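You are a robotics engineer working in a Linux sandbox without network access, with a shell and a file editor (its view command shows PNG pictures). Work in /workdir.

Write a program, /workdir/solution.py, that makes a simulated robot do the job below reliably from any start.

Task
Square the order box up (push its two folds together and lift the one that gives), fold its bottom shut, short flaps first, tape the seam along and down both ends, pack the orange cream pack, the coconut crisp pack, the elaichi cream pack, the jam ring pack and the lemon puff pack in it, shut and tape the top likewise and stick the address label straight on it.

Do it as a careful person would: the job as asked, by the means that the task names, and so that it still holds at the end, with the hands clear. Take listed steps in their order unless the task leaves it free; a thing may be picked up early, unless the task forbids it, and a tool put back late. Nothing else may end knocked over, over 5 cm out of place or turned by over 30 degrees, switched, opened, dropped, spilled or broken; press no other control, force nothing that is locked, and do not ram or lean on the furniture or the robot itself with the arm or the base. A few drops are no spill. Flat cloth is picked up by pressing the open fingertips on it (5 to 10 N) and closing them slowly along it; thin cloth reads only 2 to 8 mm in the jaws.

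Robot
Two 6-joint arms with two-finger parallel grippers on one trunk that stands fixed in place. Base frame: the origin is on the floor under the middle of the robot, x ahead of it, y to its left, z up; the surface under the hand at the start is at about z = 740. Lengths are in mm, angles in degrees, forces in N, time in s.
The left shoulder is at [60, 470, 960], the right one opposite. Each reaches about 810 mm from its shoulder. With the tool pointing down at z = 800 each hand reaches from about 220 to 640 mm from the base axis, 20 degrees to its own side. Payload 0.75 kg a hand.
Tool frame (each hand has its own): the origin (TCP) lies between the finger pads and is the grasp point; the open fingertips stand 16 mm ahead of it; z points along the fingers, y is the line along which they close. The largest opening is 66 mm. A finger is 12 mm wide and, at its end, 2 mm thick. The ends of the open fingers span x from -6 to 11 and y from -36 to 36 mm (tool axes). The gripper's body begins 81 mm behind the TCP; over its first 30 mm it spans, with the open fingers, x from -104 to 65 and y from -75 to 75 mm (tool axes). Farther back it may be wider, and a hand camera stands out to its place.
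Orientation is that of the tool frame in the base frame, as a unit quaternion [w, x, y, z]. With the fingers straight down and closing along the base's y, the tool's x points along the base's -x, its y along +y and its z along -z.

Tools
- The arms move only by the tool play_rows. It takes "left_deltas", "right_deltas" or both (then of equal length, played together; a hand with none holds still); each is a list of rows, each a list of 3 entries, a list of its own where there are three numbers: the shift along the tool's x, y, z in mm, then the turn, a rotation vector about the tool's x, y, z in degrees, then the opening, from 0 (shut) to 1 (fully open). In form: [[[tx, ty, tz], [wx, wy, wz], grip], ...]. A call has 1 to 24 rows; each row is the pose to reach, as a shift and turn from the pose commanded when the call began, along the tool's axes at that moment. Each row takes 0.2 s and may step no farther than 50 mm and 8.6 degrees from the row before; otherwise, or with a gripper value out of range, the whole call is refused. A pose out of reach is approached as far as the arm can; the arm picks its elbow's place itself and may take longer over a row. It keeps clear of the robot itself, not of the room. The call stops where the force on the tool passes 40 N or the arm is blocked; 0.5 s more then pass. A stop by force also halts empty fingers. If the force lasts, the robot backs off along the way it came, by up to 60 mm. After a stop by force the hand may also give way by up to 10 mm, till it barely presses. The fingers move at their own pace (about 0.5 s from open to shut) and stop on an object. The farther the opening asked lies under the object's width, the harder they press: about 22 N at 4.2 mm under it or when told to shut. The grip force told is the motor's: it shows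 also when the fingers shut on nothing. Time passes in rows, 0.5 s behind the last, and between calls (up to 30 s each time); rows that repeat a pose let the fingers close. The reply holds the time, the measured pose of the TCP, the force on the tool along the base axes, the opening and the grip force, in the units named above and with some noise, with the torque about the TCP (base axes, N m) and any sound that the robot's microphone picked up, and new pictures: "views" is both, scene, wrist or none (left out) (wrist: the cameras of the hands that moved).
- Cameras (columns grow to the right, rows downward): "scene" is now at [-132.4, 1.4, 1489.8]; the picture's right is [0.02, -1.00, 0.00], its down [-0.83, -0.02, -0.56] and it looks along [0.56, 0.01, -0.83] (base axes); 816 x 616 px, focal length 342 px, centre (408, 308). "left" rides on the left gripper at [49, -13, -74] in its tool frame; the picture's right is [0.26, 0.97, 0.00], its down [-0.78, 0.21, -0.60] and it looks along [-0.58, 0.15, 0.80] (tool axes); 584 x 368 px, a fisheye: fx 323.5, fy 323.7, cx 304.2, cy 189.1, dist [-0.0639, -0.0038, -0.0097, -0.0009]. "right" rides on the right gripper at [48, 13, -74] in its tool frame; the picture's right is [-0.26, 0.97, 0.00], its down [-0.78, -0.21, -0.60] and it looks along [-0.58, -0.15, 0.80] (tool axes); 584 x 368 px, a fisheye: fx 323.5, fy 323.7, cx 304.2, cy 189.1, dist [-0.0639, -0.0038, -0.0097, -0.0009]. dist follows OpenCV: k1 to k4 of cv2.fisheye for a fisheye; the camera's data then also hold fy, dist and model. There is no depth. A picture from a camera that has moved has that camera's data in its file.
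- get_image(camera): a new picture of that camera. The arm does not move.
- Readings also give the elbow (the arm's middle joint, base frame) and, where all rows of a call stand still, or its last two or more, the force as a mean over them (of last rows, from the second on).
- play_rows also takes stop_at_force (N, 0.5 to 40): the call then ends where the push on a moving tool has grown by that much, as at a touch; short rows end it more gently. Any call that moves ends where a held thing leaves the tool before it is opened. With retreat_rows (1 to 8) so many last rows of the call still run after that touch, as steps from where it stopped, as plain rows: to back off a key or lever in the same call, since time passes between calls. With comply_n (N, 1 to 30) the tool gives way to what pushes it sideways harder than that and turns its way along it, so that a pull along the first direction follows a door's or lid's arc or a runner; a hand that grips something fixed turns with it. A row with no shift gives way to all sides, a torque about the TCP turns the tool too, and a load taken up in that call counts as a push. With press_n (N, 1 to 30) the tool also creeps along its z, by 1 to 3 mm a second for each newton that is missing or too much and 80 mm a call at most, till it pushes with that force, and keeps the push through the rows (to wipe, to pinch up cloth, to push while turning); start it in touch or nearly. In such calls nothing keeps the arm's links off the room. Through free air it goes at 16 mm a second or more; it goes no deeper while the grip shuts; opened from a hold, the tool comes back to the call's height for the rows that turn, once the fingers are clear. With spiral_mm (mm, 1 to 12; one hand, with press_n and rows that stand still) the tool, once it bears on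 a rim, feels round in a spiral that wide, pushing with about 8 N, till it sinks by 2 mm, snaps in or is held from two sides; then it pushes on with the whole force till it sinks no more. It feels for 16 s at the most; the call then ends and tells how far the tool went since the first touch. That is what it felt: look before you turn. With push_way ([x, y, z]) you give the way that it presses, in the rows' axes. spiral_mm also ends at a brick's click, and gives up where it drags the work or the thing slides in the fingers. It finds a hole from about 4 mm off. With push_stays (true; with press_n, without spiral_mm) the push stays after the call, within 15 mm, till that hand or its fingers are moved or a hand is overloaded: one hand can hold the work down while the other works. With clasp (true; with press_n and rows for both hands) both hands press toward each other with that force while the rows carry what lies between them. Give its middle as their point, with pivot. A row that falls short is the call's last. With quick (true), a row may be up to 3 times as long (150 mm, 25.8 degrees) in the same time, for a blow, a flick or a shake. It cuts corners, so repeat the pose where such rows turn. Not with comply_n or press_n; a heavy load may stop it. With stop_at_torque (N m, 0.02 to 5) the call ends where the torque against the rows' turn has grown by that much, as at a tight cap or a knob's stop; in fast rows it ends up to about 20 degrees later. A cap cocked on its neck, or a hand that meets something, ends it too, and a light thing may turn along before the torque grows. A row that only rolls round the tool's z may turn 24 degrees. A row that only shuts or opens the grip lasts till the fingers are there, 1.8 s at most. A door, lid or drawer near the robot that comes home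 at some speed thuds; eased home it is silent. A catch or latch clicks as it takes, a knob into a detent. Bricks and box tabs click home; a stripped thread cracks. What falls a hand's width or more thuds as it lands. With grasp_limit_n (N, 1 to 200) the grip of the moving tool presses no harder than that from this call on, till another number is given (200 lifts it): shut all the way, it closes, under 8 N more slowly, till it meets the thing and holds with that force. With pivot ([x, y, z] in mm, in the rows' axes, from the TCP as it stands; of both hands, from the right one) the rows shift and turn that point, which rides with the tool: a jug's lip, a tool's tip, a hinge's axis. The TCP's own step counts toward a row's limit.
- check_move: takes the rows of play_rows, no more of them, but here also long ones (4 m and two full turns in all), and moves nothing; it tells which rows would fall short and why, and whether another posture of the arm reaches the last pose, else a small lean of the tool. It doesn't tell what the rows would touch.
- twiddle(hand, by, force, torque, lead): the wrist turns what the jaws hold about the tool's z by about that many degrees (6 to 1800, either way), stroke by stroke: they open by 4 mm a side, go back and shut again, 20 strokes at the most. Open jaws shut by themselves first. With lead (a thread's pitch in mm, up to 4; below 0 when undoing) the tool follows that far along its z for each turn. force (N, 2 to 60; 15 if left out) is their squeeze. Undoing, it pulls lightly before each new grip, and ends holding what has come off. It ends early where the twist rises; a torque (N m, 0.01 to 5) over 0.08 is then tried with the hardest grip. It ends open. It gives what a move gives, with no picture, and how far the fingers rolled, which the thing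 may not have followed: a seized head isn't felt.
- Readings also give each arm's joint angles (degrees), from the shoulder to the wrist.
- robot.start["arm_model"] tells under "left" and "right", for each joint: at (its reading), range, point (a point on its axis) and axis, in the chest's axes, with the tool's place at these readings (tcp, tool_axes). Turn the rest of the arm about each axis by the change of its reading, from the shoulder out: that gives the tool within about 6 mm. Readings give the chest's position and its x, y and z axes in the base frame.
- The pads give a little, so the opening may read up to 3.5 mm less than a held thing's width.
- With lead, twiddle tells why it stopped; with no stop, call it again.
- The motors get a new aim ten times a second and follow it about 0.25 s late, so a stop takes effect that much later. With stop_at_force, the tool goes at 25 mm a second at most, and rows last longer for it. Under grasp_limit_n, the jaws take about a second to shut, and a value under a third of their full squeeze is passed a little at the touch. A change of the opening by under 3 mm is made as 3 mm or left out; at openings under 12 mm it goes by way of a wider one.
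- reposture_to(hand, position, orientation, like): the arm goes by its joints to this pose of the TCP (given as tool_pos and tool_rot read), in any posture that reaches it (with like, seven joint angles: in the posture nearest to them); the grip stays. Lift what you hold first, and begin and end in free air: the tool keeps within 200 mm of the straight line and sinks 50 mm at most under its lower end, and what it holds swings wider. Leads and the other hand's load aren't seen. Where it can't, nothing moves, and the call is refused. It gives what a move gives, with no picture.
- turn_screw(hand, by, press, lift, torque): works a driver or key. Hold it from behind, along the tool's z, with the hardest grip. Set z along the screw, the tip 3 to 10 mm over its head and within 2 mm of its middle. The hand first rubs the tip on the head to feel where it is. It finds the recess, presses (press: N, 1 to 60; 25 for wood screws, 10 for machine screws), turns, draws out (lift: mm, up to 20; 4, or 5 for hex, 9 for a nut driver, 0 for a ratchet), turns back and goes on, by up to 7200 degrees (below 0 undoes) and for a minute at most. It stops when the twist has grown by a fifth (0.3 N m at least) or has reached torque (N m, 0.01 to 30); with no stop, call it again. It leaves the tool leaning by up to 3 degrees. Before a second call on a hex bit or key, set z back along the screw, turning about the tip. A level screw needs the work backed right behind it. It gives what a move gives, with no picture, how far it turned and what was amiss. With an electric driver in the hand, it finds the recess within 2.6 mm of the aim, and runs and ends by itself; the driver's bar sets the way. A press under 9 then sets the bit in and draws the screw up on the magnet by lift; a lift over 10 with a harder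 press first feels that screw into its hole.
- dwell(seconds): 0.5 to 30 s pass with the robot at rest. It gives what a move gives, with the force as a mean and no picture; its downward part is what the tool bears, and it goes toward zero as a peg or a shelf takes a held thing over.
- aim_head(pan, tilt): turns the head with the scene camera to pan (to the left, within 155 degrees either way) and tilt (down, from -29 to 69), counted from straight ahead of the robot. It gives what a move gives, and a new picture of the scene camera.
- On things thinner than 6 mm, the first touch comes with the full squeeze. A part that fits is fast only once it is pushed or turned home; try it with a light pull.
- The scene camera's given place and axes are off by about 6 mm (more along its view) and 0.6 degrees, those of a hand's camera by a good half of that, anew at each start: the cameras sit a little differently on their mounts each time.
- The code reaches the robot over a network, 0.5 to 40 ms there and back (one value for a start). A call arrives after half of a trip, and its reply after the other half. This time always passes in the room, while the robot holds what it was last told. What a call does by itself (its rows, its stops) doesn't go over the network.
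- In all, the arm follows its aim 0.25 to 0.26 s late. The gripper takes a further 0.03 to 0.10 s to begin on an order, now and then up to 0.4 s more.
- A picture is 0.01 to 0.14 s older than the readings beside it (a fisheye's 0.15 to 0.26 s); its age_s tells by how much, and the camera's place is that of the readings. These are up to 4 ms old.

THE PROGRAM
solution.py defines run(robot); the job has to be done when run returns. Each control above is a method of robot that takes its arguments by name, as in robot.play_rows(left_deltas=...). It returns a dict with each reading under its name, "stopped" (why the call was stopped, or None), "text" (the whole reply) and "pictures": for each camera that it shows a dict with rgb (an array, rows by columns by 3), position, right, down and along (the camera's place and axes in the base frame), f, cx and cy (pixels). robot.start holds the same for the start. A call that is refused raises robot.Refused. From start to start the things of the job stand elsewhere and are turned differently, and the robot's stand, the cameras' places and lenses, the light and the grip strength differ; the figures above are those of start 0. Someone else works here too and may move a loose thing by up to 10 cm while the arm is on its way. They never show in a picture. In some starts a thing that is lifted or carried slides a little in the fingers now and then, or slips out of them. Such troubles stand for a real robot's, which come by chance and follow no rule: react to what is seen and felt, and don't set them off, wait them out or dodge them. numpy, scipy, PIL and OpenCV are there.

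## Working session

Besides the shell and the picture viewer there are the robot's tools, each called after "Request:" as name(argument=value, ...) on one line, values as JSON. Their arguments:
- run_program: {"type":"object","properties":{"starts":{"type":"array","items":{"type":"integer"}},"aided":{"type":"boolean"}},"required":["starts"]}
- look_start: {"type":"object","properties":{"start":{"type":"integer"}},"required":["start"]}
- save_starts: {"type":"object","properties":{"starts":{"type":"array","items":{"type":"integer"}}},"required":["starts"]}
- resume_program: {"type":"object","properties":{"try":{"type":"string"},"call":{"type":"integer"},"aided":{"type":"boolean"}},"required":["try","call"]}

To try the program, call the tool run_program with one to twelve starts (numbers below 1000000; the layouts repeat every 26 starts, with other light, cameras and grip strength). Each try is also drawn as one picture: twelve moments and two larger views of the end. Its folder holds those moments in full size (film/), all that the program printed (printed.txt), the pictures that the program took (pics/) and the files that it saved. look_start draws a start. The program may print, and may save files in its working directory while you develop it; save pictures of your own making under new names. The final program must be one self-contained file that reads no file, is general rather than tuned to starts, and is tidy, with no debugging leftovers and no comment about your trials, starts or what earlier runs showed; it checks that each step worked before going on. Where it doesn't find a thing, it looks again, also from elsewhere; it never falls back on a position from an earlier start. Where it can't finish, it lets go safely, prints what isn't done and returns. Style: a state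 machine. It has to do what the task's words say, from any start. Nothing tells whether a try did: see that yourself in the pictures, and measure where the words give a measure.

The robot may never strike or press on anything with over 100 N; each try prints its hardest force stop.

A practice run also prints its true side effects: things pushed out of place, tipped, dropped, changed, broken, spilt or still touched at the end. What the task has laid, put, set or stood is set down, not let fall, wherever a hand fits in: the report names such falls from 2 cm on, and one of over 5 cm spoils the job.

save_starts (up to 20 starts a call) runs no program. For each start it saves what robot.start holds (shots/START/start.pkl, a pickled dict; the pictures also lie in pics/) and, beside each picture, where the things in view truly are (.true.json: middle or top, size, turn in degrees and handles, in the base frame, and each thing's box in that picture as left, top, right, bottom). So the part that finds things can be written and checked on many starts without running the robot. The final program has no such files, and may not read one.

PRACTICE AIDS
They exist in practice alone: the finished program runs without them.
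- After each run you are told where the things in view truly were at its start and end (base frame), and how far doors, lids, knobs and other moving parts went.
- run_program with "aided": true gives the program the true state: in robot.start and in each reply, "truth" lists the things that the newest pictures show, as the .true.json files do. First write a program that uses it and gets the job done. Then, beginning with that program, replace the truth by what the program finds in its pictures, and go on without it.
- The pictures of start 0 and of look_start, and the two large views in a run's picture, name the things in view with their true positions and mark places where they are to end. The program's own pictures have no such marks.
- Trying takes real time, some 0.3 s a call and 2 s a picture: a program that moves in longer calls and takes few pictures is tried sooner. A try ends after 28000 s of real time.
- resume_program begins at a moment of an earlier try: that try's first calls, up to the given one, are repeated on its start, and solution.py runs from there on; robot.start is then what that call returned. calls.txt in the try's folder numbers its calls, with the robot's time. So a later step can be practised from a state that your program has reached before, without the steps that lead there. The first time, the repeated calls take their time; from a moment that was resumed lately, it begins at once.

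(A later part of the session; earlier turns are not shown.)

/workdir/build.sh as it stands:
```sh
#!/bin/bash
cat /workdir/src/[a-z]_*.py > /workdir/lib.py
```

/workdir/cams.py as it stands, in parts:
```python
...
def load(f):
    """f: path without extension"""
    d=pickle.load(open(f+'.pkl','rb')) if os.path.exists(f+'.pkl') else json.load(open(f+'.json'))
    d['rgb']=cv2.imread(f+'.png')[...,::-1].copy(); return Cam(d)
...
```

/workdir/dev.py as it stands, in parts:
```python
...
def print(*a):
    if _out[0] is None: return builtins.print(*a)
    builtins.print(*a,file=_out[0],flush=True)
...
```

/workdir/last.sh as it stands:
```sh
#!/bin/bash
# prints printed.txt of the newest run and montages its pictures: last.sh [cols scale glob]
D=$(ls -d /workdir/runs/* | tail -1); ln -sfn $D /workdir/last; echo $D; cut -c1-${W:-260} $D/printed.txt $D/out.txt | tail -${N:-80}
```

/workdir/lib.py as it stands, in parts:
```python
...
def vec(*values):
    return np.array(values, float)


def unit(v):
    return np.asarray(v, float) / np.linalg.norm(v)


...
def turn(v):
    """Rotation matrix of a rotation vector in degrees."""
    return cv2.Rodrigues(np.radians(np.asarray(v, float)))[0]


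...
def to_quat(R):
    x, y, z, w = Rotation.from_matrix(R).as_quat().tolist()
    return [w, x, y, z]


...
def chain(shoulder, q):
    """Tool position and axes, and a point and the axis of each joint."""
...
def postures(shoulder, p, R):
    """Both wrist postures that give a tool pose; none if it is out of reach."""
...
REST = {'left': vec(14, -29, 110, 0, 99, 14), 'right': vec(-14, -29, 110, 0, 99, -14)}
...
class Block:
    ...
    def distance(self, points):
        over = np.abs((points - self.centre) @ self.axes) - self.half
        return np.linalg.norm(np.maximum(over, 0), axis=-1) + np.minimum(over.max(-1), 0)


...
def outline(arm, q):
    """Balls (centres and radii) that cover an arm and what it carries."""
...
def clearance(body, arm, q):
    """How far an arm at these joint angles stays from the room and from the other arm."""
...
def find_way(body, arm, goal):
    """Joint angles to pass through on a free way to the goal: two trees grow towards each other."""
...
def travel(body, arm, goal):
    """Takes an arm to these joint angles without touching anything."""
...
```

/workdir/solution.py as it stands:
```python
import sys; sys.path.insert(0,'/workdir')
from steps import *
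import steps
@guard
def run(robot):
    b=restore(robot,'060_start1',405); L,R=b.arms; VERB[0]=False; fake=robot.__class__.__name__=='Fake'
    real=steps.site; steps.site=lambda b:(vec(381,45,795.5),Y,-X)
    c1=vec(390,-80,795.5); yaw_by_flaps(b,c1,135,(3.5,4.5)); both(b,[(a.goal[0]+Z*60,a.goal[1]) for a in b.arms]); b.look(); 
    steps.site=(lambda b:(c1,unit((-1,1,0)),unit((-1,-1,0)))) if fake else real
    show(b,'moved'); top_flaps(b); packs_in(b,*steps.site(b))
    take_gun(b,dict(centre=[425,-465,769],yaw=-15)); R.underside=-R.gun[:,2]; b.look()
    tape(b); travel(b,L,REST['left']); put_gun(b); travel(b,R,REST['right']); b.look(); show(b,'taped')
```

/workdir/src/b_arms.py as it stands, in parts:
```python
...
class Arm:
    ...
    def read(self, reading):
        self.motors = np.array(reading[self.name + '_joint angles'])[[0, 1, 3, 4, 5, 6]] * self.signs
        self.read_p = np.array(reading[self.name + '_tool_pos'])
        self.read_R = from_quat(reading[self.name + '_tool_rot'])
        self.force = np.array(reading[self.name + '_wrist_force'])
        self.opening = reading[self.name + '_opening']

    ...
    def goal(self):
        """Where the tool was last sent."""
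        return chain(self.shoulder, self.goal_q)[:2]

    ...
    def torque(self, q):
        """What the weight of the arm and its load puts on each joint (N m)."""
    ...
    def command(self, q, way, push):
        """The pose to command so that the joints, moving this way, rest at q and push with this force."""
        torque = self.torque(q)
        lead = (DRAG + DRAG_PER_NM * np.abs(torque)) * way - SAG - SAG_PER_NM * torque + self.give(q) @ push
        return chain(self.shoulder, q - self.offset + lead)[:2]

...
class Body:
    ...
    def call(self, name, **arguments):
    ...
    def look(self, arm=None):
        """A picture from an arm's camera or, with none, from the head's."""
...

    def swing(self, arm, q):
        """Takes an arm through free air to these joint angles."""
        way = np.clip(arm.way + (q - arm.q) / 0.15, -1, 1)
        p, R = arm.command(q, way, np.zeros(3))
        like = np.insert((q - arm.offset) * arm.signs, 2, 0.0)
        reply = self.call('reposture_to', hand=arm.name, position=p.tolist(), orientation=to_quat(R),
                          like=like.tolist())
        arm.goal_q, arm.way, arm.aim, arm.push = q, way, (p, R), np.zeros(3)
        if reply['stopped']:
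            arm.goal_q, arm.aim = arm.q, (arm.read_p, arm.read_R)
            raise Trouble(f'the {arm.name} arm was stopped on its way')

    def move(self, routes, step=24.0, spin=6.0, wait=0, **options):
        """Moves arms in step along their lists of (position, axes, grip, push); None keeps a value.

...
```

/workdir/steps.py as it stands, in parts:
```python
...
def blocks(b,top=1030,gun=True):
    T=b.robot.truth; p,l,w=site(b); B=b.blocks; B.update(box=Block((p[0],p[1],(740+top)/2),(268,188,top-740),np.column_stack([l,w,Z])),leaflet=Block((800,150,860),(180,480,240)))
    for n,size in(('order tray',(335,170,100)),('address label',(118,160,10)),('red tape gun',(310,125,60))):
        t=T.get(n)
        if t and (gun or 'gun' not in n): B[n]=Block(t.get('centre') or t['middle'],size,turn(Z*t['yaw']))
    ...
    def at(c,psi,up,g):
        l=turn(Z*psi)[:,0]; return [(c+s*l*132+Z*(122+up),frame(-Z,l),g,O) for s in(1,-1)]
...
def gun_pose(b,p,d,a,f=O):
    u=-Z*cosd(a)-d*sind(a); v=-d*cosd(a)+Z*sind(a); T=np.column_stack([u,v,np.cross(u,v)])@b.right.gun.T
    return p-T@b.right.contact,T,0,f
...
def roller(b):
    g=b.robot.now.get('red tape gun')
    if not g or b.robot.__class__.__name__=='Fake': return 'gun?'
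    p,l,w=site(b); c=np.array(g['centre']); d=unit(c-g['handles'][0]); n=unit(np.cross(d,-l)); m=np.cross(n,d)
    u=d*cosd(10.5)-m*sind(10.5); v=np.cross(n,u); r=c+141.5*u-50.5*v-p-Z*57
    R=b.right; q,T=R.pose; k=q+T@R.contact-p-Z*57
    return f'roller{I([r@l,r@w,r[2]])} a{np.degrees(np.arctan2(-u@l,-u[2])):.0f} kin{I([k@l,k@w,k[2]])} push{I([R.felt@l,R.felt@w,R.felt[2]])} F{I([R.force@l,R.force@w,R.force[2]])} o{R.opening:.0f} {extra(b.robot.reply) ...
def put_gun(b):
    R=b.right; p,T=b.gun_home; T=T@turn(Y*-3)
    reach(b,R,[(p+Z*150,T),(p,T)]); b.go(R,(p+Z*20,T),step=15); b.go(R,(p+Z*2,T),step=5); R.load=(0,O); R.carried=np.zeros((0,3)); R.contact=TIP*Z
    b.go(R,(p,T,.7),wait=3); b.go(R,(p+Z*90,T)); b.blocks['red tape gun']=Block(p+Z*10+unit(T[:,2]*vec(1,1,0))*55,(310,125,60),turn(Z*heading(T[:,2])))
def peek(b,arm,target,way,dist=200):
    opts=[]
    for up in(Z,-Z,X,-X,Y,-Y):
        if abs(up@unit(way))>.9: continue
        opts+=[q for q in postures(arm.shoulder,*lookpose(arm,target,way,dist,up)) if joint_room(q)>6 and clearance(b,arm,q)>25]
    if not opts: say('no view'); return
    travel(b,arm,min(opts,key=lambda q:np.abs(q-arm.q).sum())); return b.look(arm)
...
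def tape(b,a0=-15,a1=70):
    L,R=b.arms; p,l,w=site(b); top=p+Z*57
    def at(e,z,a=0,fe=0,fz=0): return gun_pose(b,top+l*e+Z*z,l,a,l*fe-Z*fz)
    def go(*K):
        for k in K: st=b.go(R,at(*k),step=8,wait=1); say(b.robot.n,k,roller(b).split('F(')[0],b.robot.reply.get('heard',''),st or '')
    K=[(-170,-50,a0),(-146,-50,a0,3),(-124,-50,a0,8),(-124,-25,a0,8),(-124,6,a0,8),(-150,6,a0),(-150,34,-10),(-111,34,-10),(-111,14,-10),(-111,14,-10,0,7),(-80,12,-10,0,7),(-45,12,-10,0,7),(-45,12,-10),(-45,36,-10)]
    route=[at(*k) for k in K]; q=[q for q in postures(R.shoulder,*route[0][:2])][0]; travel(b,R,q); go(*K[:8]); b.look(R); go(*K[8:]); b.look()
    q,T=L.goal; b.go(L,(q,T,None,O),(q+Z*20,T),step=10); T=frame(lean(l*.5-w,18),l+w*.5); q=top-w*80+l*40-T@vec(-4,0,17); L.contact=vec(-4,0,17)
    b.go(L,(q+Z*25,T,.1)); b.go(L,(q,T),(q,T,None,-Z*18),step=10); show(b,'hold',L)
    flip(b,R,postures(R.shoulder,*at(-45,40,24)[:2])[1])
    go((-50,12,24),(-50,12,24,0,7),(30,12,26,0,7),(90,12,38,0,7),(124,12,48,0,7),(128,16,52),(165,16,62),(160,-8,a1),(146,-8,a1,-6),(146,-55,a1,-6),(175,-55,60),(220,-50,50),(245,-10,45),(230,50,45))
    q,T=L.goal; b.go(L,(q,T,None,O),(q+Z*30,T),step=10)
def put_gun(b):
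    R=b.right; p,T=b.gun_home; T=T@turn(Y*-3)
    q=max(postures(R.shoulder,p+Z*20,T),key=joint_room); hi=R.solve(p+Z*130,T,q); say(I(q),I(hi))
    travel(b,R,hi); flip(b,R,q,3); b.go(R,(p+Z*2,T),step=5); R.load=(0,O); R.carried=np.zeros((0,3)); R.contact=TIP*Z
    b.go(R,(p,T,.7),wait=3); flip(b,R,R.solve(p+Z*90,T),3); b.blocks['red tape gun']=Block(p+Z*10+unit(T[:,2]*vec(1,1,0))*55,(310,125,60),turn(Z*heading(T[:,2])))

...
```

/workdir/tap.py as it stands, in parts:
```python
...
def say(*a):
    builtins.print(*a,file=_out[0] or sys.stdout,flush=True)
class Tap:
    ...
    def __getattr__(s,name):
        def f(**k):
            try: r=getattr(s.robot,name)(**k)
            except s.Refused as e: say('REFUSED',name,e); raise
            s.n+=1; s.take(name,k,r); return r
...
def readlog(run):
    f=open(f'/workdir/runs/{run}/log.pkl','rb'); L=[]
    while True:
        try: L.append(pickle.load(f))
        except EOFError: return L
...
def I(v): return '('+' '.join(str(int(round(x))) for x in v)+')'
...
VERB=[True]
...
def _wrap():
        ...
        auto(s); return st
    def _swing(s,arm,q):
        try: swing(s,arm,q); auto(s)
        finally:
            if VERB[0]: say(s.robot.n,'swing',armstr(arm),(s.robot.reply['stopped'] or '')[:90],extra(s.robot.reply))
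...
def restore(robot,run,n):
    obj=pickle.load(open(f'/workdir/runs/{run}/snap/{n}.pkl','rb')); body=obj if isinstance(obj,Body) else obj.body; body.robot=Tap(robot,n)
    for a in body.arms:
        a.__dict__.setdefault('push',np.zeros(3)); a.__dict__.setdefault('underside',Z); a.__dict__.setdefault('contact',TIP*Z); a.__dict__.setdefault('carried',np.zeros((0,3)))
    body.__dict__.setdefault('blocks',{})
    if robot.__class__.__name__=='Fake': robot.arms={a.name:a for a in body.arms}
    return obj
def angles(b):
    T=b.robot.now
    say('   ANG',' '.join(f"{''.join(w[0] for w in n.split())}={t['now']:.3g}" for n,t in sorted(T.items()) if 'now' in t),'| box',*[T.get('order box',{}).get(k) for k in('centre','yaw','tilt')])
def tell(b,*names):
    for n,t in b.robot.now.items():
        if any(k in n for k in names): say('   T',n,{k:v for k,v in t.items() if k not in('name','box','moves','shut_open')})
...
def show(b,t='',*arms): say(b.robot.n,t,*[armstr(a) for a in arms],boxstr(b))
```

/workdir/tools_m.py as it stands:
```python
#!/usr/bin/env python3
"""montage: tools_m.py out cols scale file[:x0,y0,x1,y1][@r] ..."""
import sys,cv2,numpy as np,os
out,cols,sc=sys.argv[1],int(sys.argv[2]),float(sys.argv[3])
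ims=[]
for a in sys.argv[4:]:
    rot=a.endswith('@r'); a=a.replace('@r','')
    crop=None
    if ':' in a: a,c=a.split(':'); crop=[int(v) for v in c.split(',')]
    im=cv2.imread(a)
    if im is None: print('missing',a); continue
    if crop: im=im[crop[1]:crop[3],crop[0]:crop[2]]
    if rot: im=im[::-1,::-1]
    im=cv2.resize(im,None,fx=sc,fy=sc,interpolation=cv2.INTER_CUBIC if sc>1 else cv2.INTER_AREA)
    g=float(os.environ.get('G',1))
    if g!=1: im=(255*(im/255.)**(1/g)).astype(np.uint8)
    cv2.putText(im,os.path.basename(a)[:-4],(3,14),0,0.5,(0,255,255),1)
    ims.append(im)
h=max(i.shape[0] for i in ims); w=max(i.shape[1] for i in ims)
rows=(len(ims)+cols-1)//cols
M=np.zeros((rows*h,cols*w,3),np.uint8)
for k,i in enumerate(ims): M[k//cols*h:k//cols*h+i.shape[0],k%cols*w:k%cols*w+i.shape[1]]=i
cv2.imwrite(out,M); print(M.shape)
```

```bash
cd /workdir && cat > tmp/t1.py <<'E'
import sys; sys.path.insert(0,'/workdir')
from steps import *
b=pickle.load(open('/workdir/tmp/dry/snap/%d.pkl'%max(int(f[:-4]) for f in os.listdir('/workdir/tmp/dry/snap') if os.path.getmtime('/workdir/tmp/dry/snap/'+f)>time.time()-200),'rb')); L,R=b.arms
print({k:(I(v.centre),I(v.half)) for k,v in b.blocks.items()}, I(R.goal_q), clearance(b,R,R.goal_q))
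l=unit((-1,1,0)); w=np.cross(Z,l)
for c in (vec(390,-80,0),):
  for zt in(938,852):
    top=c+Z*zt
    for k in [(-170,-50,-15),(-124,6,-15),(-111,14,-10),(-45,12,-10),(-50,12,24),(90,12,38),(124,12,48),(146,-8,70),(146,-55,70),(220,-50,50),(245,-10,45)]:
        p,T,_,_=gun_pose(b,top+l*k[0]+Z*k[1],l,k[2]); print(zt,k,[(I(q),round(clearance(b,R,q)),round(R.torque(q)[1],1)) for q in postures(R.shoulder,p,T)])
E
python tmp/t1.py
```

```text
{'box': ('(390 -80 800)', '(134 94 60)'), 'leaflet': ('(800 150 860)', '(90 240 120)'), 'address label': ('(637 -190 815)', '(59 80 5)'), 'order tray': ('(440 370 746)', '(168 85 50)')} (8 2 150 89 -11 -69) -1.0609242115506277
938 (-170, -50, -15) [('(5 5 102 66 46 112)', 30, np.float64(7.7)), ('(5 5 102 -114 -46 -68)', 30, np.float64(7.7))]
938 (-124, 6, -15) [('(11 -3 100 56 45 127)', 67, np.float64(7.1)), ('(11 -3 100 -124 -45 -53)', 67, np.float64(7.1))]
938 (-111, 14, -10) [('(17 -7 101 48 41 133)', 76, np.float64(6.8)), ('(17 -7 101 -132 -41 -47)', 76, np.float64(6.8))]
938 (-45, 12, -10) [('(28 -11 107 39 32 146)', 64, np.float64(6.3)), ('(28 -11 107 -141 -32 -34)', 64, np.float64(6.3))]
938 (-50, 12, 24) [('(61 -12 107 -49 36 -149)', 64, np.float64(6.2)), ('(61 -12 107 131 -36 31)', 64, np.float64(6.2))]
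938 (90, 12, 38) [('(91 10 88 -68 64 -135)', -31, np.float64(7.9)), ('(91 10 88 112 -64 45)', -31, np.float64(7.9))]
938 (124, 12, 48) [('(97 22 76 -72 74 -139)', -39, np.float64(8.9)), ('(97 22 76 108 -74 41)', -39, np.float64(8.9))]
938 (146, -8, 70) [('(103 43 61 -81 84 -149)', -33, np.float64(10.3)), ('(103 43 61 99 -84 31)', -33, np.float64(10.3))]
938 (146, -55, 70) [('(103 47 64 -82 83 -143)', -33, np.float64(10.4)), ('(103 47 64 98 -83 37)', -33, np.float64(10.4))]
938 (220, -50, 50) [('(104 44 51 -72 81 -141)', -41, np.float64(10.6)), ('(104 44 51 108 -81 39)', -41, np.float64(10.6))]
938 (245, -10, 45) [('(104 46 37 -68 84 -149)', -45, np.float64(10.8)), ('(104 46 37 112 -84 31)', -45, np.float64(10.8))]
852 (-170, -50, -15) [('(5 11 111 82 41 90)', 4, np.float64(7.9)), ('(5 11 111 -98 -41 -90)', 4, np.float64(7.9))]
852 (-124, 6, -15) [('(11 2 112 73 38 105)', -10, np.float64(7.2)), ('(11 2 112 -107 -38 -75)', -10, np.float64(7.2))]
852 (-111, 14, -10) [('(17 -3 114 68 32 109)', -3, np.float64(6.9)), ('(17 -3 114 -112 -32 -71)', -3, np.float64(6.9))]
852 (-45, 12, -10) [('(28 -8 120 65 22 116)', -12, np.float64(6.5)), ('(28 -8 120 -115 -22 -64)', -12, np.float64(6.5))]
852 (-50, 12, 24) [('(61 -8 120 -74 27 -121)', -11, np.float64(6.3)), ('(61 -8 120 106 -27 59)', -11, np.float64(6.3))]
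852 (90, 12, 38) [('(91 14 99 -76 59 -118)', -29, np.float64(8.0)), ('(91 14 99 104 -59 62)', -29, np.float64(8.0))]
852 (124, 12, 48) [('(97 26 86 -76 70 -125)', -29, np.float64(9.0)), ('(97 26 86 104 -70 55)', -29, np.float64(9.0))]
852 (146, -8, 70) [('(103 50 65 -82 83 -138)', -33, np.float64(10.4)), ('(103 50 65 98 -83 42)', -33, np.float64(10.4))]
852 (146, -55, 70) [('(103 55 65 -83 82 -133)', -33, np.float64(10.5)), ('(103 55 65 97 -82 47)', -33, np.float64(10.5))]
852 (220, -50, 50) [('(104 49 59 -74 78 -129)', -41, np.float64(10.7)), ('(104 49 59 106 -78 51)', -41, np.float64(10.7))]
852 (245, -10, 45) [('(104 46 53 -71 79 -134)', -45, np.float64(10.8)), ('(104 46 53 109 -79 46)', -45, np.float64(10.8))]
```

```bash
cd /workdir && sed -i "s/('address label',(118,160,10))/('address label',(90,120,10))/" steps.py && rm -rf tmp/dry/snap && python dry.py 060_start1 405 | tail -5; python tmp/t1.py | sed -n '1p;13p'
```

```text
DRY FAILED Trouble('the right arm finds no free way') [67, 12, 127]
{'box': ('(390 -80 800)', '(134 94 60)'), 'leaflet': ('(800 150 860)', '(90 240 120)'), 'address label': ('(637 -190 815)', '(45 60 5)'), 'order tray': ('(440 370 746)', '(168 85 50)')} (8 2 150 89 -11 -69) -1.0609242115506277
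852 (-170, -50, -15) [('(5 11 111 82 41 90)', 17, np.float64(7.9)), ('(5 11 111 -98 -41 -90)', 17, np.float64(7.9))]
```

```bash
cd /workdir && cat >> tmp/t1.py <<'E'
pts,rad=outline(R,R.goal_q)
for n,k in list(zip('table stand mast'.split(),FURNITURE))+list(b.blocks.items()): d=k.distance(pts)-rad; print(n,round(d.min()),I(pts[d.argmin()]))
print(I(R.goal[0]),(R.goal[1]@R.underside))
E
python tmp/t1.py | tail -8
```

```text
table -1 (559 -565 739)
stand 87 (60 -470 960)
mast 352 (60 -470 960)
box 159 (371 -390 891)
leaflet 383 (531 -429 797)
address label 200 (531 -429 797)
order tray 581 (334 -380 869)
(367 -467 819) [-0.  0. -1.]
```

```bash
cd /workdir && sed -i "s/b.robot.__class__.__name__=='Fake'/b.robot.robot.__class__.__name__=='Fake'/" steps.py && python dry.py 060_start1 405 | tail -5
```

```text
DRY FAILED Trouble('the right arm finds no free way') [67, 12, 127]
```

```bash
cd /workdir && sed -i 's/K=\[(-170,-50,a0),(-146,-50,a0,3)/K=[(-165,60,a0),(-165,-50,a0),(-146,-50,a0,3)/; s/go(\*K\[:8\]); b.look(R); go(\*K\[8:\])/go(*K[1:9]); b.look(R); go(*K[9:])/' steps.py && python dry.py 060_start1 405 | tail -5
```

```text
dry ok, 340 s,  {'hands': (10, [67, 12, 131, 125], ['(414 15 843)', '(293 34 1050)']), 'table': (2, [67, 11, 248, 120], ''), 'stand': (10, [67, 12, 131, 125], ''), 'pitch': (1, [67, 12, 136], ''), 'room': (5, [67, 10, 240, 3], '')}
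```

Request:
resume_program(try="060_start1", call=405, aided=true)

```text
start 1: the program ran to its end; ended at 823 s after 93 calls; force stops 0; side effects: order box back top is still touched; order box front top is still touched; order gun is still touched; picture: runs/061_start1/film.png
truly, at the start (base frame, mm): order box middle [421.0, 104.0, 742.0], turned -84.0 degrees; orange cream pack middle [313.0, 355.0, 766.0], turned -84.0 degrees; order box inside top [374.0, 99.0, 833.0], turned -84.0 degrees; coconut crisp pack middle [376.0, 367.0, 766.0], turned -87.0 degrees; elaichi cream pack middle [440.0, 367.0, 766.0], turned -83.0 degrees; jam ring pack middle [503.0, 379.0, 766.0], turned -86.0 degrees; lemon puff pack middle [568.0, 379.0, 766.0], turned -84.0 degrees; address label middle [637.0, -190.0, 815.0], turned -90.0 degrees; order box back bottom flap middle [340.0, -85.0, 752.0], turned to 0.0 degrees (shut 90.0, open 0.0); order box back wall middle [438.0, -75.0, 752.0], turned to 178.0 degrees (shut 90.0, open 0.0); order box front bottom flap middle [322.0, 94.0, 742.0], turned to 0.0 degrees (shut 90.0, open 0.0); order box left bottom flap middle [322.0, 135.0, 749.0], turned to 0.0 degrees (shut 90.0, open 0.0); order box left wall middle [417.0, 144.0, 749.0], turned to 2.0 degrees (shut 90.0, open 0.0); order tray middle [440.0, 370.0, 746.0], turned -85.0 degrees; order box back top flap middle [537.0, -65.0, 752.0], turned to 0.0 degrees (shut 90.0, open 0.0); order box front top flap middle [519.0, 114.0, 742.0], turned to 0.0 degrees (shut 90.0, open 0.0)
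truly, at the end (base frame, mm): order box middle [428.0, 2.0, 795.0], turned -37.0 degrees; orange cream pack middle [460.0, -125.0, 769.0], turned 52.0 degrees; coconut crisp pack middle [414.0, -91.0, 769.0], turned 52.0 degrees; elaichi cream pack middle [364.0, -52.0, 765.0], turned 53.0 degrees; address label middle [637.0, -190.0, 815.0], turned -90.0 degrees; order box left top flap middle [301.0, -18.0, 844.0], turned to 90.0 degrees (shut 90.0, open 0.0); order box front top flap middle [401.0, -34.0, 848.0], turned to 90.3 degrees (shut 90.0, open 0.0); red tape gun middle [427.0, -462.0, 823.0], turned -12.0 degrees; order box back top flap middle [341.0, -104.0, 848.0], turned to 90.1 degrees (shut 90.0, open 0.0); order box left wall middle [266.0, 10.0, 795.0], turned to 91.6 degrees (shut 90.0, open 0.0); order box back wall middle [313.0, -141.0, 795.0], turned to 88.4 degrees (shut 90.0, open 0.0); order box back bottom flap middle [341.0, -105.0, 742.0], turned to 90.0 degrees (shut 90.0, open 0.0); order box right top flap middle [440.0, -120.0, 844.0], turned to 90.0 degrees (shut 90.0, open 0.0); order box right bottom flap middle [440.0, -121.0, 745.0], turned to 89.7 degrees (shut 90.0, open 0.0); order box right wall middle [475.0, -149.0, 795.0], turned to 91.6 degrees (shut 90.0, open 0.0); label feeder middle [663.0, -190.0, 777.0], turned -90.0 degrees
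truly, parts that move: order box back bottom flap turns from 90 (shut) to 0 (open) degrees: 0 at the start, 0 to 90 on the way, 90 at the end; order box back wall turns from 90 (shut) to 0 (open) degrees: 178 at the start, 88.3 to 178 on the way, 88.4 at the end; order box front bottom flap turns from 90 (shut) to 0 (open) degrees: 0 at the start, 0 to 90 on the way, 90 at the end; order box left bottom flap turns from 90 (shut) to 0 (open) degrees: 0 at the start, 0 to 89.8 on the way, 89.8 at the end; order box left wall turns from 90 (shut) to 0 (open) degrees: 2 at the start, 2 to 91.7 on the way, 91.6 at the end; order box back top flap turns from 90 (shut) to 0 (open) degrees: 0 at the start, 0 to 90.3 on the way, 90.1 at the end; order box front top flap turns from 90 (shut) to 0 (open) degrees: 0 at the start, 0 to 90.3 on the way, 90.3 at the end; order box left top flap turns from 90 (shut) to 0 (open) degrees: -0.9 at the start, -1.5 to 145.1 on the way, 90 at the end
```

```bash
cd /workdir && N=100 W=330 ./last.sh | sed -E 's/ (bbf|fbf|lbf|rbf)=90//g; s/ [lr]w=9[12]//g; s/ lag\([^)]*\)//g; s/ F\([^)]*\)//g; s/ w\/-?0 h\/(90|89)//' | grep -vE '^(left|right)'; ls last/p | grep png | tr '\n' ' '
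```

```text
/workdir/runs/061_start1
412 pinch L(378 177 915) push(1 0 2) o2 R(380 -86 917) push(0 -1 0) o2 box(381 45 795) l91/0 e3
413 turned L(294 12 930) push(0 1 0) o2 R(481 -171 928) push(0 -1 2) o2 box(387 -76 809) l136/1 e3
416 down box(386 -76 795) l136/-0 e3
419 moved box(386 -76 795) l136/-0 e3
433 (0, 15, 15, 66, 0) L(269 37 923) push(0 1 -1) o33 R(503 -186 924) push(0 0 0) o0 box(386 -76 795) l136/-0 e3
434 (0, 15, 0, 66, 0) L(279 28 921) push(1 0 0) o33 R(491 -176 924) push(0 0 0) o0 box(386 -76 795) l136/-0 e3
435 (45, 15, 0, 62, 3) L(310 -7 906) push(2 -1 -3) o33 R(463 -149 910) push(-3 4 -4) o0 box(386 -76 795) l136/-0 e3 ltf=39 rtf=33
436 (90, 15, 0, 58, 3) L(328 -24 865) push(0 2 -2) o33 R(441 -127 866) push(1 1 -4) o0 box(386 -76 795) l136/0 e3 ltf=84 rtf=86
437 (115, 15, 0, 58, 4) L(325 -19 838) push(-1 2 -2) o33 box(386 -76 795) l136/0 e4 ltf=115 rtf=87
438 (142, 15, 0, 58, 5) L(315 -7 816) push(-2 1 -4) o33 box(386 -76 795) l136/0 e4 ltf=145 rtf=87
439 (90, 15, 0, 25, 6, 0, 12) R(447 -146 865) push(2 -4 -5) o0 box(386 -76 795) l136/0 e3 ltf=145 rtf=86
440 (94, 15, 0, 25, 16, 0, 12) R(447 -152 860) push(3 -2 -13) o0 box(386 -76 795) l136/0 e3 ltf=145 rtf=94
444 free box(386 -76 795) l135/-0 e4 ltf=88 rtf=95
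454 (0, 0, 0, 12, 0, 0) L(419 6 930) push(-4 5 2) o43 box(386 -76 795) l135/-0 e3 ltf=88 rtf=95
455 (20, 0, 4, 12, 5, 0) L(407 -10 930) push(-2 -5 -2) o44 box(386 -77 795) l136/-0 e3 ftf=13 ltf=88 rtf=95
456 (50, 0, 5, 20, 20, 10) L(384 -23 923) push(-6 0 -5) o44 box(382 -82 795) l139/-0 e3 ftf=32 ltf=88 rtf=95
459 let go box(381 -83 794) l139/0 e3 ftf=33 ltf=88 rtf=88
467 (0, 0, 0, 12, 0, 0) R(323 -167 928) push(1 2 -1) o0 box(380 -83 794) l139/0 w/1 h/89 e3 btf=3 ftf=34 ltf=88 rtf=88
468 (20, 0, 4, 12, 5, 0) R(342 -150 925) push(4 5 -2) o0 box(380 -83 794) l139/1 e3 btf=23 ftf=35 ltf=88 rtf=88
469 (50, 0, 5, 20, 20, 10) R(367 -121 910) push(5 6 -3) o0 box(380 -83 794) l139/0 e3 btf=53 ftf=35 ltf=89 rtf=88
472 (70, 0, 6, 28, 20, 30) L(360 -12 906) push(-3 -5 -10) o44 R(374 -106 890) push(0 2 -3) o0 box(378 -78 794) l141/0 e3 btf=73 ftf=48 ltf=89 rtf=89
473 (85, 0, 7, 30, 12, 45) L(336 -10 879) push(-4 1 -5) o44 R(368 -93 871) push(-3 -1 -2) o0 box(370 -70 794) l142/1 w/1 h/89 e3 btf=88 ftf=78 ltf=90 rtf=90
474 (90, 0, 7, 30, 0, 45) L(331 -13 866) push(-1 -1 -4) o43 R(368 -91 867) push(-2 0 -4) o0 box(370 -70 794) l142/1 w/1 h/89 e3 btf=90 ftf=89 ltf=90 rtf=90
477 held box(370 -69 795) l143/0 e4 btf=90 ftf=89 ltf=90 rtf=90
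478 press L(330 -13 863) push(-2 2 -10) o44 box(370 -69 795) l143/0 e4 btf=90 ftf=90 ltf=90 rtf=90
479 alone L(330 -13 863) push(-2 2 -10) o44 box(370 -69 795) l143/0 e4 btf=90 ftf=90 ltf=90 rtf=90
483 end L(330 -13 863) push(-2 2 -10) o44 box(370 -69 795) l143/0 e4 btf=90 ftf=90 ltf=90 rtf=90
   ora(-105 -10 769 52 0) coc(-48 -9 769 52 0) ela(15 -10 765 53 0)
495 lifted R(368 -466 819) push(-2 0 2) o22 box(371 -69 795) l142/-0 e3 btf=90 ftf=90 ltf=90 rtf=90
   gun pivot 36.3 twist 2.1 centre (55 19 10)
REFUSED reposture_to it found no way there; nothing moved
FAILED Trouble('reposture_to was refused: it found no way there; nothing moved') [67, 12, 127, 596, 46, 309, 282]
405_scene.png 419_scene.png 444_scene.png 458_scene.png 471_scene.png 476_scene.png 483_scene.png 495_right.png 497_scene.png 
```

```bash
cd /workdir && cat > tmp/t2.py <<'E'
import sys; sys.path.insert(0,'/workdir')
from steps import *
Lg=readlog('061_start1')
for e in Lg[-9:]: print(e['n'],e['name'],I(e['k'].get('like',[])),I(e['k'].get('position',[])),I(e['r'].get('right_joint angles',[])))
b=pickle.load(open('/workdir/runs/061_start1/snap/%d.pkl'%Lg[-1]['n'],'rb')); L,R=b.arms; R.underside=-R.gun[:,2]
p=vec(371,-69,795); l=turn(Z*142)[:,0]
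t=gun_pose(b,p+Z*57-l*165+Z*60,l,-15); q=postures(R.shoulder,*t[:2])[0]; print(I(q))
W=find_way(b,R,q); s=R.goal_q
for end in W:
    count = int(np.abs((end - s) / (40, 30, 30, 50, 40, 70)).max()) + 1
    for k in np.linspace(s,end,count+1)[1:]: print(I(k),I(chain(R.shoulder,k)[0]),[I(x) for x in postures(R.shoulder,*R.command(k,np.sign(end-s),O))])
    s=end
E
python tmp/t2.py
```

```text
489 reposture_to (12 11 0 150 63 -18 -46) (368 -463 790) (12 11 0 150 64 -18 -46)
490 reposture_to (9 19 0 150 33 -20 -15) (368 -463 760) (8 18 0 150 32 -20 -14)
491 play_rows () () (8 18 0 150 33 -20 -15)
492 reposture_to (10 11 0 150 60 -16 -43) (377 -461 799) (10 11 0 150 61 -16 -43)
493 reposture_to (9 3 0 150 87 -12 -70) (378 -463 831) (9 3 0 150 87 -12 -71)
494 dwell () () (9 3 0 150 86 -11 -70)
495 get_image () () ()
496 dwell () () (9 3 0 150 86 -11 -70)
497 get_image () () ()
(14 18 75 49 55 132)
(6 2 127 76 10 -5) (505 -387 940) ['(7 0 126 74 10 -6)', '(7 0 126 -106 -10 174)']
(5 1 104 63 31 59) (559 -335 1087) ['(6 -1 103 61 31 58)', '(6 -1 103 -119 -31 -122)']
(10 10 90 56 43 96) (572 -269 1096) ['(10 10 88 54 42 95)', '(10 10 88 -126 -42 -85)']
(14 18 75 49 55 132) (571 -213 1093) ['(15 18 74 47 54 131)', '(15 18 74 -133 -54 -49)']
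```

```bash
cd /workdir
python - <<'E'
s=open('src/b_arms.py').read()
s=s.replace('''    def swing(self, arm, q):
        """Takes an arm through free air to these joint angles."""''','''    def swing(self, arm, q, splits=3):
        """Takes an arm through free air to these joint angles, in halves if the whole way is refused."""''')
s=s.replace('''        reply = self.call('reposture_to', hand=arm.name, position=p.tolist(), orientation=to_quat(R),
                          like=like.tolist())
''','''        try:
            reply = self.call('reposture_to', hand=arm.name, position=p.tolist(), orientation=to_quat(R),
                              like=like.tolist())
        except Trouble:
            if not splits:
                raise
            self.swing(arm, (arm.goal_q + q) / 2, splits - 1)
            return self.swing(arm, q, splits - 1)
''')
open('src/b_arms.py','w').write(s)
s=open('tap.py').read()
s=s.replace("def _swing(s,arm,q):\n        try: swing(s,arm,q)","def _swing(s,arm,q,*a):\n        try: swing(s,arm,q,*a)").replace("say('REFUSED',name,e)","say('REFUSED',name,e,I(k.get('like',[])))")
open('tap.py','w').write(s)
E
./build.sh; cat > solution.py <<'E'
import sys; sys.path.insert(0,'/workdir')
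from steps import *
import steps
@guard
def run(robot):
    b=restore(robot,'061_start1',497); L,R=b.arms; VERB[0]=False; fake=robot.__class__.__name__=='Fake'
    l=turn(Z*142.5)[:,0]; steps.site=lambda b:(vec(371,-69,795.5),l,np.cross(Z,l))
    R.underside=-R.gun[:,2]
    tape(b); travel(b,L,REST['left']); P,T=b.gun_home; b.gun_home=(P+vec(170,-20,0),T); put_gun(b); R.underside=Z; travel(b,R,REST['right']); b.look(); show(b,'taped')
    peek(b,R,vec(637,-190,815)-X*50,vec(1,0,-.5),170); peek(b,R,vec(637,-190,815)-X*20,vec(.3,1,-.25),170);  peek(b,R,vec(371,-69,830)-l*134,l-Z*.6,170); travel(b,R,REST['right']); tell(b,'label')
E
python dry.py 061_start1 497
```

```text
dry ok, 155 s,  {'hands': (11, [67, 9, 131, 125], ['(383 30 845)', '(260 32 1048)']), 'table': (4, [67, 9, 136], ''), 'stand': (-2, [67, 9, 131, 125], ''), 'pitch': (5, [67, 9, 130, 120], ''), 'room': (4, [67, 9, 128], '')}
```

```bash
cd /workdir && python - <<'E'
s=open('steps.py').read()
s=s.replace("def at(e,z,a=0,fe=0,fz=0): return gun_pose(b,top+l*e+Z*z,l,a,l*fe-Z*fz)","def at(e,z,a=0,fe=0,fz=0,ew=0): return gun_pose(b,top+l*e+Z*z+w*ew,l,a,l*fe-Z*fz)")
s=s.replace("(175,-55,60),(220,-50,50),(245,-10,45),(230,50,45))","(175,-55,60),(205,-45,50,0,0,-30),(215,-20,45,0,0,-60),(215,50,45,0,0,-60))")
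open('steps.py','w').write(s)
E
python dry.py 061_start1 497
```

```text
DRY FAILED Trouble('the right arm cannot reach [ 151.  188. 1033.]') [67, 9, 131, 125]
```

```bash
cd /workdir && sed -i 's/(175,-55,60),(205,-45,50,0,0,-30),(215,-20,45,0,0,-60),(215,50,45,0,0,-60))/(175,-55,60),(200,-35,52),(208,0,48),(208,60,45))/' steps.py && python dry.py 061_start1 497
```

```text
dry ok, 156 s,  {'hands': (11, [67, 9, 131, 125], ['(383 30 845)', '(260 32 1048)']), 'table': (4, [67, 9, 136], ''), 'stand': (9, [67, 9, 131, 125], ''), 'pitch': (5, [67, 9, 130, 120], ''), 'room': (4, [67, 9, 128], '')}
```

Request:
resume_program(try="061_start1", call=497, aided=true)

```text
start 1: the program ran to its end; ended at 933 s after 76 calls; force stops 0; side effects: none; picture: runs/062_start1/film.png
truly, at the start (base frame, mm): order box middle [421.0, 104.0, 742.0], turned -84.0 degrees; orange cream pack middle [313.0, 355.0, 766.0], turned -84.0 degrees; order box inside top [374.0, 99.0, 833.0], turned -84.0 degrees; coconut crisp pack middle [376.0, 367.0, 766.0], turned -87.0 degrees; elaichi cream pack middle [440.0, 367.0, 766.0], turned -83.0 degrees; jam ring pack middle [503.0, 379.0, 766.0], turned -86.0 degrees; lemon puff pack middle [568.0, 379.0, 766.0], turned -84.0 degrees; address label middle [637.0, -190.0, 815.0], turned -90.0 degrees; order box back bottom flap middle [340.0, -85.0, 752.0], turned to 0.0 degrees (shut 90.0, open 0.0); order box back wall middle [438.0, -75.0, 752.0], turned to 178.0 degrees (shut 90.0, open 0.0); order box front bottom flap middle [322.0, 94.0, 742.0], turned to 0.0 degrees (shut 90.0, open 0.0); order box left bottom flap middle [322.0, 135.0, 749.0], turned to 0.0 degrees (shut 90.0, open 0.0); order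 box left wall middle [417.0, 144.0, 749.0], turned to 2.0 degrees (shut 90.0, open 0.0); order tray middle [440.0, 370.0, 746.0], turned -85.0 degrees; order box back top flap middle [537.0, -65.0, 752.0], turned to 0.0 degrees (shut 90.0, open 0.0); order box front top flap middle [519.0, 114.0, 742.0], turned to 0.0 degrees (shut 90.0, open 0.0)
truly, at the end (base frame, mm): order box middle [428.0, 2.0, 795.0], turned -37.0 degrees; orange cream pack middle [460.0, -125.0, 769.0], turned 52.0 degrees; coconut crisp pack middle [414.0, -91.0, 769.0], turned 52.0 degrees; jam ring pack middle [413.0, -92.0, 813.0], turned 54.0 degrees; address label middle [637.0, -190.0, 815.0], turned -90.0 degrees; order tray middle [440.0, 370.0, 746.0], turned -85.0 degrees
truly, parts that move: order box back bottom flap turns from 90 (shut) to 0 (open) degrees: 0 at the start, 0 to 90 on the way, 90 at the end; order box back wall turns from 90 (shut) to 0 (open) degrees: 178 at the start, 88.3 to 178 on the way, 88.4 at the end; order box front bottom flap turns from 90 (shut) to 0 (open) degrees: 0 at the start, 0 to 90 on the way, 90 at the end; order box left bottom flap turns from 90 (shut) to 0 (open) degrees: 0 at the start, 0 to 89.8 on the way, 89.8 at the end; order box left wall turns from 90 (shut) to 0 (open) degrees: 2 at the start, 2 to 91.7 on the way, 91.6 at the end; order box back top flap turns from 90 (shut) to 0 (open) degrees: 0 at the start, 0 to 90.3 on the way, 89.9 at the end; order box front top flap turns from 90 (shut) to 0 (open) degrees: 0 at the start, 0 to 90.3 on the way, 89.9 at the end; order box left top flap turns from 90 (shut) to 0 (open) degrees: -0.9 at the start, -1.5 to 145.1 on the way, 89.7 at the end
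```

```bash
cd /workdir && cat > show.sh <<'E'
#!/bin/bash
N=${N:-100} W=${W:-330} /workdir/last.sh | sed -E 's/ (bbf|fbf|lbf|rbf)=90//g; s/ [lr]w=9[12]//g; s/ lag\([^)]*\)//g; s/ F\([^)]*\)//g; s/ w\/-?0 h\/(90|89)//' | grep -vE '^(left|right)'; ls /workdir/last/p | grep png | tr '\n' ' '
E
chmod +x show.sh; ./show.sh
```

```text
/workdir/runs/062_start1
REFUSED reposture_to it found no way there; nothing moved (7 2 0 127 74 10 -6)
REFUSED reposture_to it found no way there; nothing moved (6 2 0 104 61 31 58)
504 (-165, -50, -15) roller(-169 2 -58) a-13 kin(-163 0 -53) push(0 2 2)   
505 (-146, -50, -15, 3) roller(-145 3 -56) a-14 kin(-141 1 -51) push(2 -1 0)   
506 (-124, -50, -15, 8) roller(-146 1 -65) a-7 kin(-117 0 -51) push(7 1 2)  rip 
507 (-124, -25, -15, 8) roller(-147 2 -42) a-5 kin(-115 2 -27) push(6 1 3)  snap, rip 
508 (-124, 6, -15, 8) roller(-146 2 -10) a-6 kin(-114 1 3) push(6 1 3)  rip 
509 (-150, 6, -15) roller(-170 6 -7) a-9 kin(-154 1 4) push(0 0 1)   
510 (-150, 34, -10) roller(-166 6 25) a-6 kin(-151 1 33) push(0 0 0)   
511 (-111, 34, -10) roller(-126 8 22) a-6 kin(-112 4 30) push(-1 -2 1)   
514 (-111, 14, -10) roller(-118 4 9) a-8 kin(-107 -2 17) push(0 0 -1)  rip 
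515 (-111, 14, -10, 0, 7) roller(-116 6 9) a-9 kin(-110 -1 14) push(0 1 -8)   
516 (-80, 12, -10, 0, 7) roller(-91 8 9) a-8 kin(-84 3 14) push(0 -4 -10)   
517 (-45, 12, -10, 0, 7) roller(-56 10 9) a-8 kin(-49 4 14) push(0 -6 -12)   
518 (-45, 12, -10) roller(-54 7 9) a-8 kin(-47 2 14) push(0 -3 -2)   
519 (-45, 36, -10) roller(-53 7 29) a-8 kin(-45 1 35) push(0 0 1)   
524 hold L(388 23 864) push(-1 1 -13) o6 box(370 -69 794) l142/-0 e4 btf=90 ftf=90 ltf=90 rtf=90
530 (-50, 12, 24) roller(-54 10 10) a25 kin(-48 0 11) push(0 3 2)   
531 (-50, 12, 24, 0, 7) roller(-57 9 9) a26 kin(-48 -1 10) push(0 3 -5)  snap, rip 
532 (30, 12, 26, 0, 7) roller(20 14 10) a28 kin(27 0 9) push(1 1 -5)   
533 (90, 12, 38, 0, 7) roller(80 19 10) a40 kin(89 1 7) push(0 1 -5)  snap 
534 (124, 12, 48, 0, 7) roller(115 22 9) a50 kin(124 2 4) push(0 1 -4)   
535 (128, 16, 52) roller(126 14 14) a52 kin(131 -2 13) push(-1 3 1)   
536 (165, 16, 62) roller(165 21 13) a61 kin(168 -1 12) push(-1 2 2)   
537 (160, -8, 70) roller(158 26 -11) a69 kin(162 -2 -13) push(0 3 2)   
538 (146, -8, 70, -6) roller(148 19 -22) a64 kin(139 -4 -6) push(-5 3 0)  rip 
539 (146, -55, 70, -6) roller(147 27 -65) a65 kin(137 -3 -49) push(-5 2 -1)  rip, snap, rip 
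540 (175, -55, 60) roller(191 25 -77) a52 kin(177 2 -62) push(0 0 2)   
541 (200, -35, 52) roller(209 16 -53) a45 kin(193 0 -39) push(2 0 2)   
542 (208, 0, 48) roller(218 11 -13) a42 kin(202 -2 -1) push(2 1 2)   
543 (208, 60, 45) roller(229 20 43) a38 kin(214 4 54) push(0 0 3)  snap 
(2 29 115 -70 10 84) (2 14 112 -23 23 36)
563 taped box(428 94 795) l0/0 e0 
no view
no view
   T address label {'centre': [637.0, -190.0, 815.0], 'size': [76.0, 114.0, 0.0], 'yaw': -90.0, 'tilt': 0, 'foot_top_z': [814.0, 816.0]}
497_scene.png 513_right.png 521_scene.png 563_scene.png 568_right.png 
```

```bash
cd /workdir && ./tools_m.py tmp/m.png 2 1.2 last/p/513_right.png last/p/521_scene.png:300,190,560,380@2 last/p/563_scene.png:320,220,560,370@2.2 last/p/568_right.png; sed -E 's/ F\([^)]*\)//g' runs/054_start1/out.txt | cut -c1-130 | head -32
```

```text
181 (-170, -50, -15) roller(-168 -2 -51) a-15 kin(-167 -2 -50) push(0 1 0)   
182 (-146, -50, -15, 3) roller(-145 1 -54) a-15 kin(-142 -1 -51) push(3 0 0)   
183 (-124, -50, -15, 8) roller(-146 -7 -64) a-7 kin(-116 -4 -50) push(8 1 0)   
184 (-124, -25, -15, 8) roller(-145 -8 -41) a-7 kin(-114 -3 -27) push(7 1 2)  rip 
185 (-124, 6, -15, 8) roller(-145 -9 -8) a-6 kin(-115 -4 6) push(6 0 2)  rip 
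186 (-150, 6, -15) roller(-167 -7 -5) a-10 kin(-149 -4 6) push(0 0 0)   
187 (-150, 34, -10) roller(-169 -9 24) a-5 kin(-153 -2 33) push(0 -1 0)   
188 (-111, 34, -10) roller(-127 -9 21) a-6 kin(-112 -1 30) push(0 -2 1)   
191 (-111, 14, -10) roller(-122 -9 10) a-7 kin(-108 -5 19) push(0 -1 -3)   
192 (-111, 14, -10, 0, 7) roller(-118 -5 10) a-8 kin(-110 -4 16) push(0 0 -7)  rip 
193 (-80, 12, -10, 0, 7) roller(-80 4 11) a-12 kin(-87 1 10) push(0 -3 -8)  rip 
194 (-45, 12, -10, 0, 7) roller(-45 2 11) a-12 kin(-52 1 10) push(0 -3 -8)  rip 
195 (-45, 12, -10) roller(-42 4 11) a-12 kin(-49 1 10) push(0 -2 0)  rip 
196 (-45, 36, -10) roller(-42 0 34) a-12 kin(-48 -2 34) push(0 1 1)   
201 hold L(416 26 953) lag(0 2 -5) push(-1 0 -15) o7 box(399 -67 883) l143/-0 w/-0 h/-90 e3 bbf=90 fbf=90 lbf=90 lw=92 rbf=90 rw=9
207 (-50, 12, 24) roller(-43 -3 11) a22 kin(-50 -5 14) push(0 4 1)   
208 (-50, 12, 24, 0, 7) roller(-43 -4 10) a22 kin(-48 -5 13) push(0 3 -6)   
209 (30, 12, 26, 0, 7) roller(15 1 11) a29 kin(23 -2 9) push(1 3 -4)  rip 
210 (90, 12, 38, 0, 7) roller(80 1 10) a40 kin(87 1 7) push(1 1 -5)  rip, rip 
211 (124, 12, 48, 0, 7) roller(115 -1 10) a50 kin(124 1 4) push(1 0 -4)  rip, rip 
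212 (128, 16, 52) roller(123 -2 17) a53 kin(130 -2 13) push(0 3 2)   
213 (165, 16, 62) roller(160 -8 18) a63 kin(166 -1 12) push(-1 3 1)   
214 (160, -8, 70) roller(155 -12 -6) a71 kin(160 0 -13) push(0 2 2)   
215 (146, -8, 70, -6) roller(147 9 -11) a69 kin(148 -1 -11) push(-7 1 1)  rip 
216 (146, -55, 70, -6) roller(150 36 -73) a64 kin(137 -2 -55) push(-5 3 1)  rip 
217 (144, -55, 45, -5) roller(153 27 -70) a39 kin(133 2 -56) push(-3 0 1)   
218 (144, -55, 30, -5) roller(167 21 -60) a23 kin(143 0 -51) push(-5 0 -1)   
219 (138, -55, 30, -7) roller(163 18 -57) a23 kin(140 0 -48) push(-8 -2 -4)   
220 (138, -65, 22, -7) roller(168 14 -52) a16 kin(145 -4 -46) push(-9 -5 -12)   
221 (175, -60, 30) roller(197 17 -70) a23 kin(175 1 -61) push(0 1 1)   
222 (220, -50, 45) roller(239 20 -65) a38 kin(222 1 -53) push(-1 2 1)  snap 
223 (240, 0, 45) roller(264 21 -20) a37 kin(245 3 -8) push(0 1 3)   Traceback (most recent call last):
  File "/workdir/./tools_m.py", line 9, in <module>
    if ':' in a: a,c=a.split(':'); crop=[int(v) for v in c.split(',')]
                                         ~~~^^^
ValueError: invalid literal for int() with base 10: '380@2'
```

View /workdir/tmp/m.png

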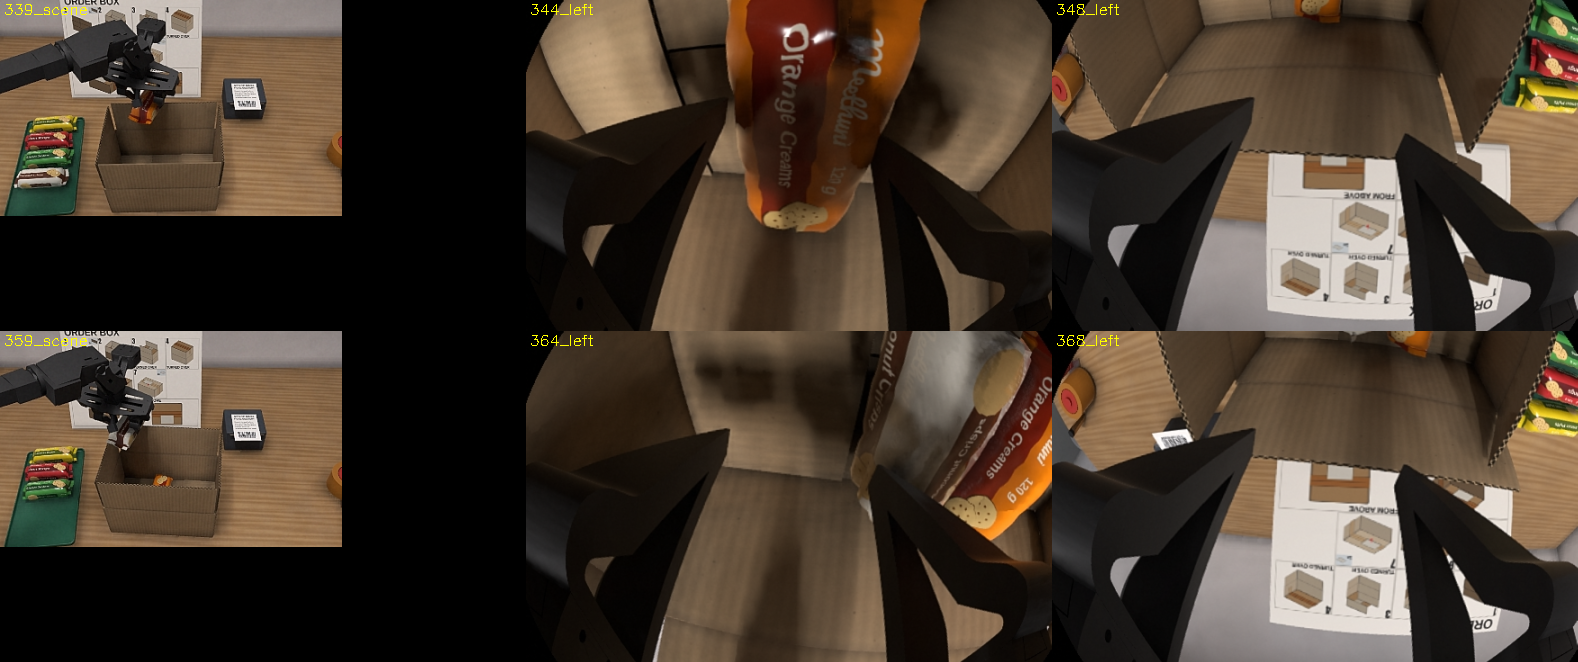

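```bash
cd /workdir && cat > tools_m.py <<'E'
#!/usr/bin/env python
"""tools_m.py out cols height file[:x0,y0,x1,y1] ...  every tile is scaled to that height (px); env G=gamma"""
import sys,os,cv2,numpy as np
out,cols,H=sys.argv[1],int(sys.argv[2]),int(sys.argv[3]); T=[]
if os.path.exists(out): os.remove(out)
for a in sys.argv[4:]:
    f,*c=a.split(':'); im=cv2.imread(f)
    if c: x0,y0,x1,y1=map(int,c[0].split(',')); im=im[y0:y1,x0:x1]
    s=H/im.shape[0]; im=cv2.resize(im,None,fx=s,fy=s,interpolation=cv2.INTER_CUBIC if s>1 else cv2.INTER_AREA)[:H]
    if 'G' in os.environ: im=(255*(im/255)**float(os.environ['G'])).astype(np.uint8)
    cv2.putText(im,os.path.basename(f)[:-4],(2,12),0,.45,(0,255,255),1); T.append(im)
rows=[np.hstack([cv2.copyMakeBorder(t,0,H-t.shape[0],0,2,0) for t in T[i:i+cols]]) for i in range(0,len(T),cols)]; W=max(r.shape[1] for r in rows)
im=np.vstack([cv2.copyMakeBorder(r,0,2,0,W-r.shape[1],0) for r in rows]); cv2.imwrite(out,im); print(im.shape)
E
G=.8 ./tools_m.py tmp/m.png 2 400 last/p/513_right.png last/p/521_scene.png:300,190,560,380 last/p/563_scene.png:320,220,560,370 last/p/568_right.png
```

```text
(804, 1279, 3)
```

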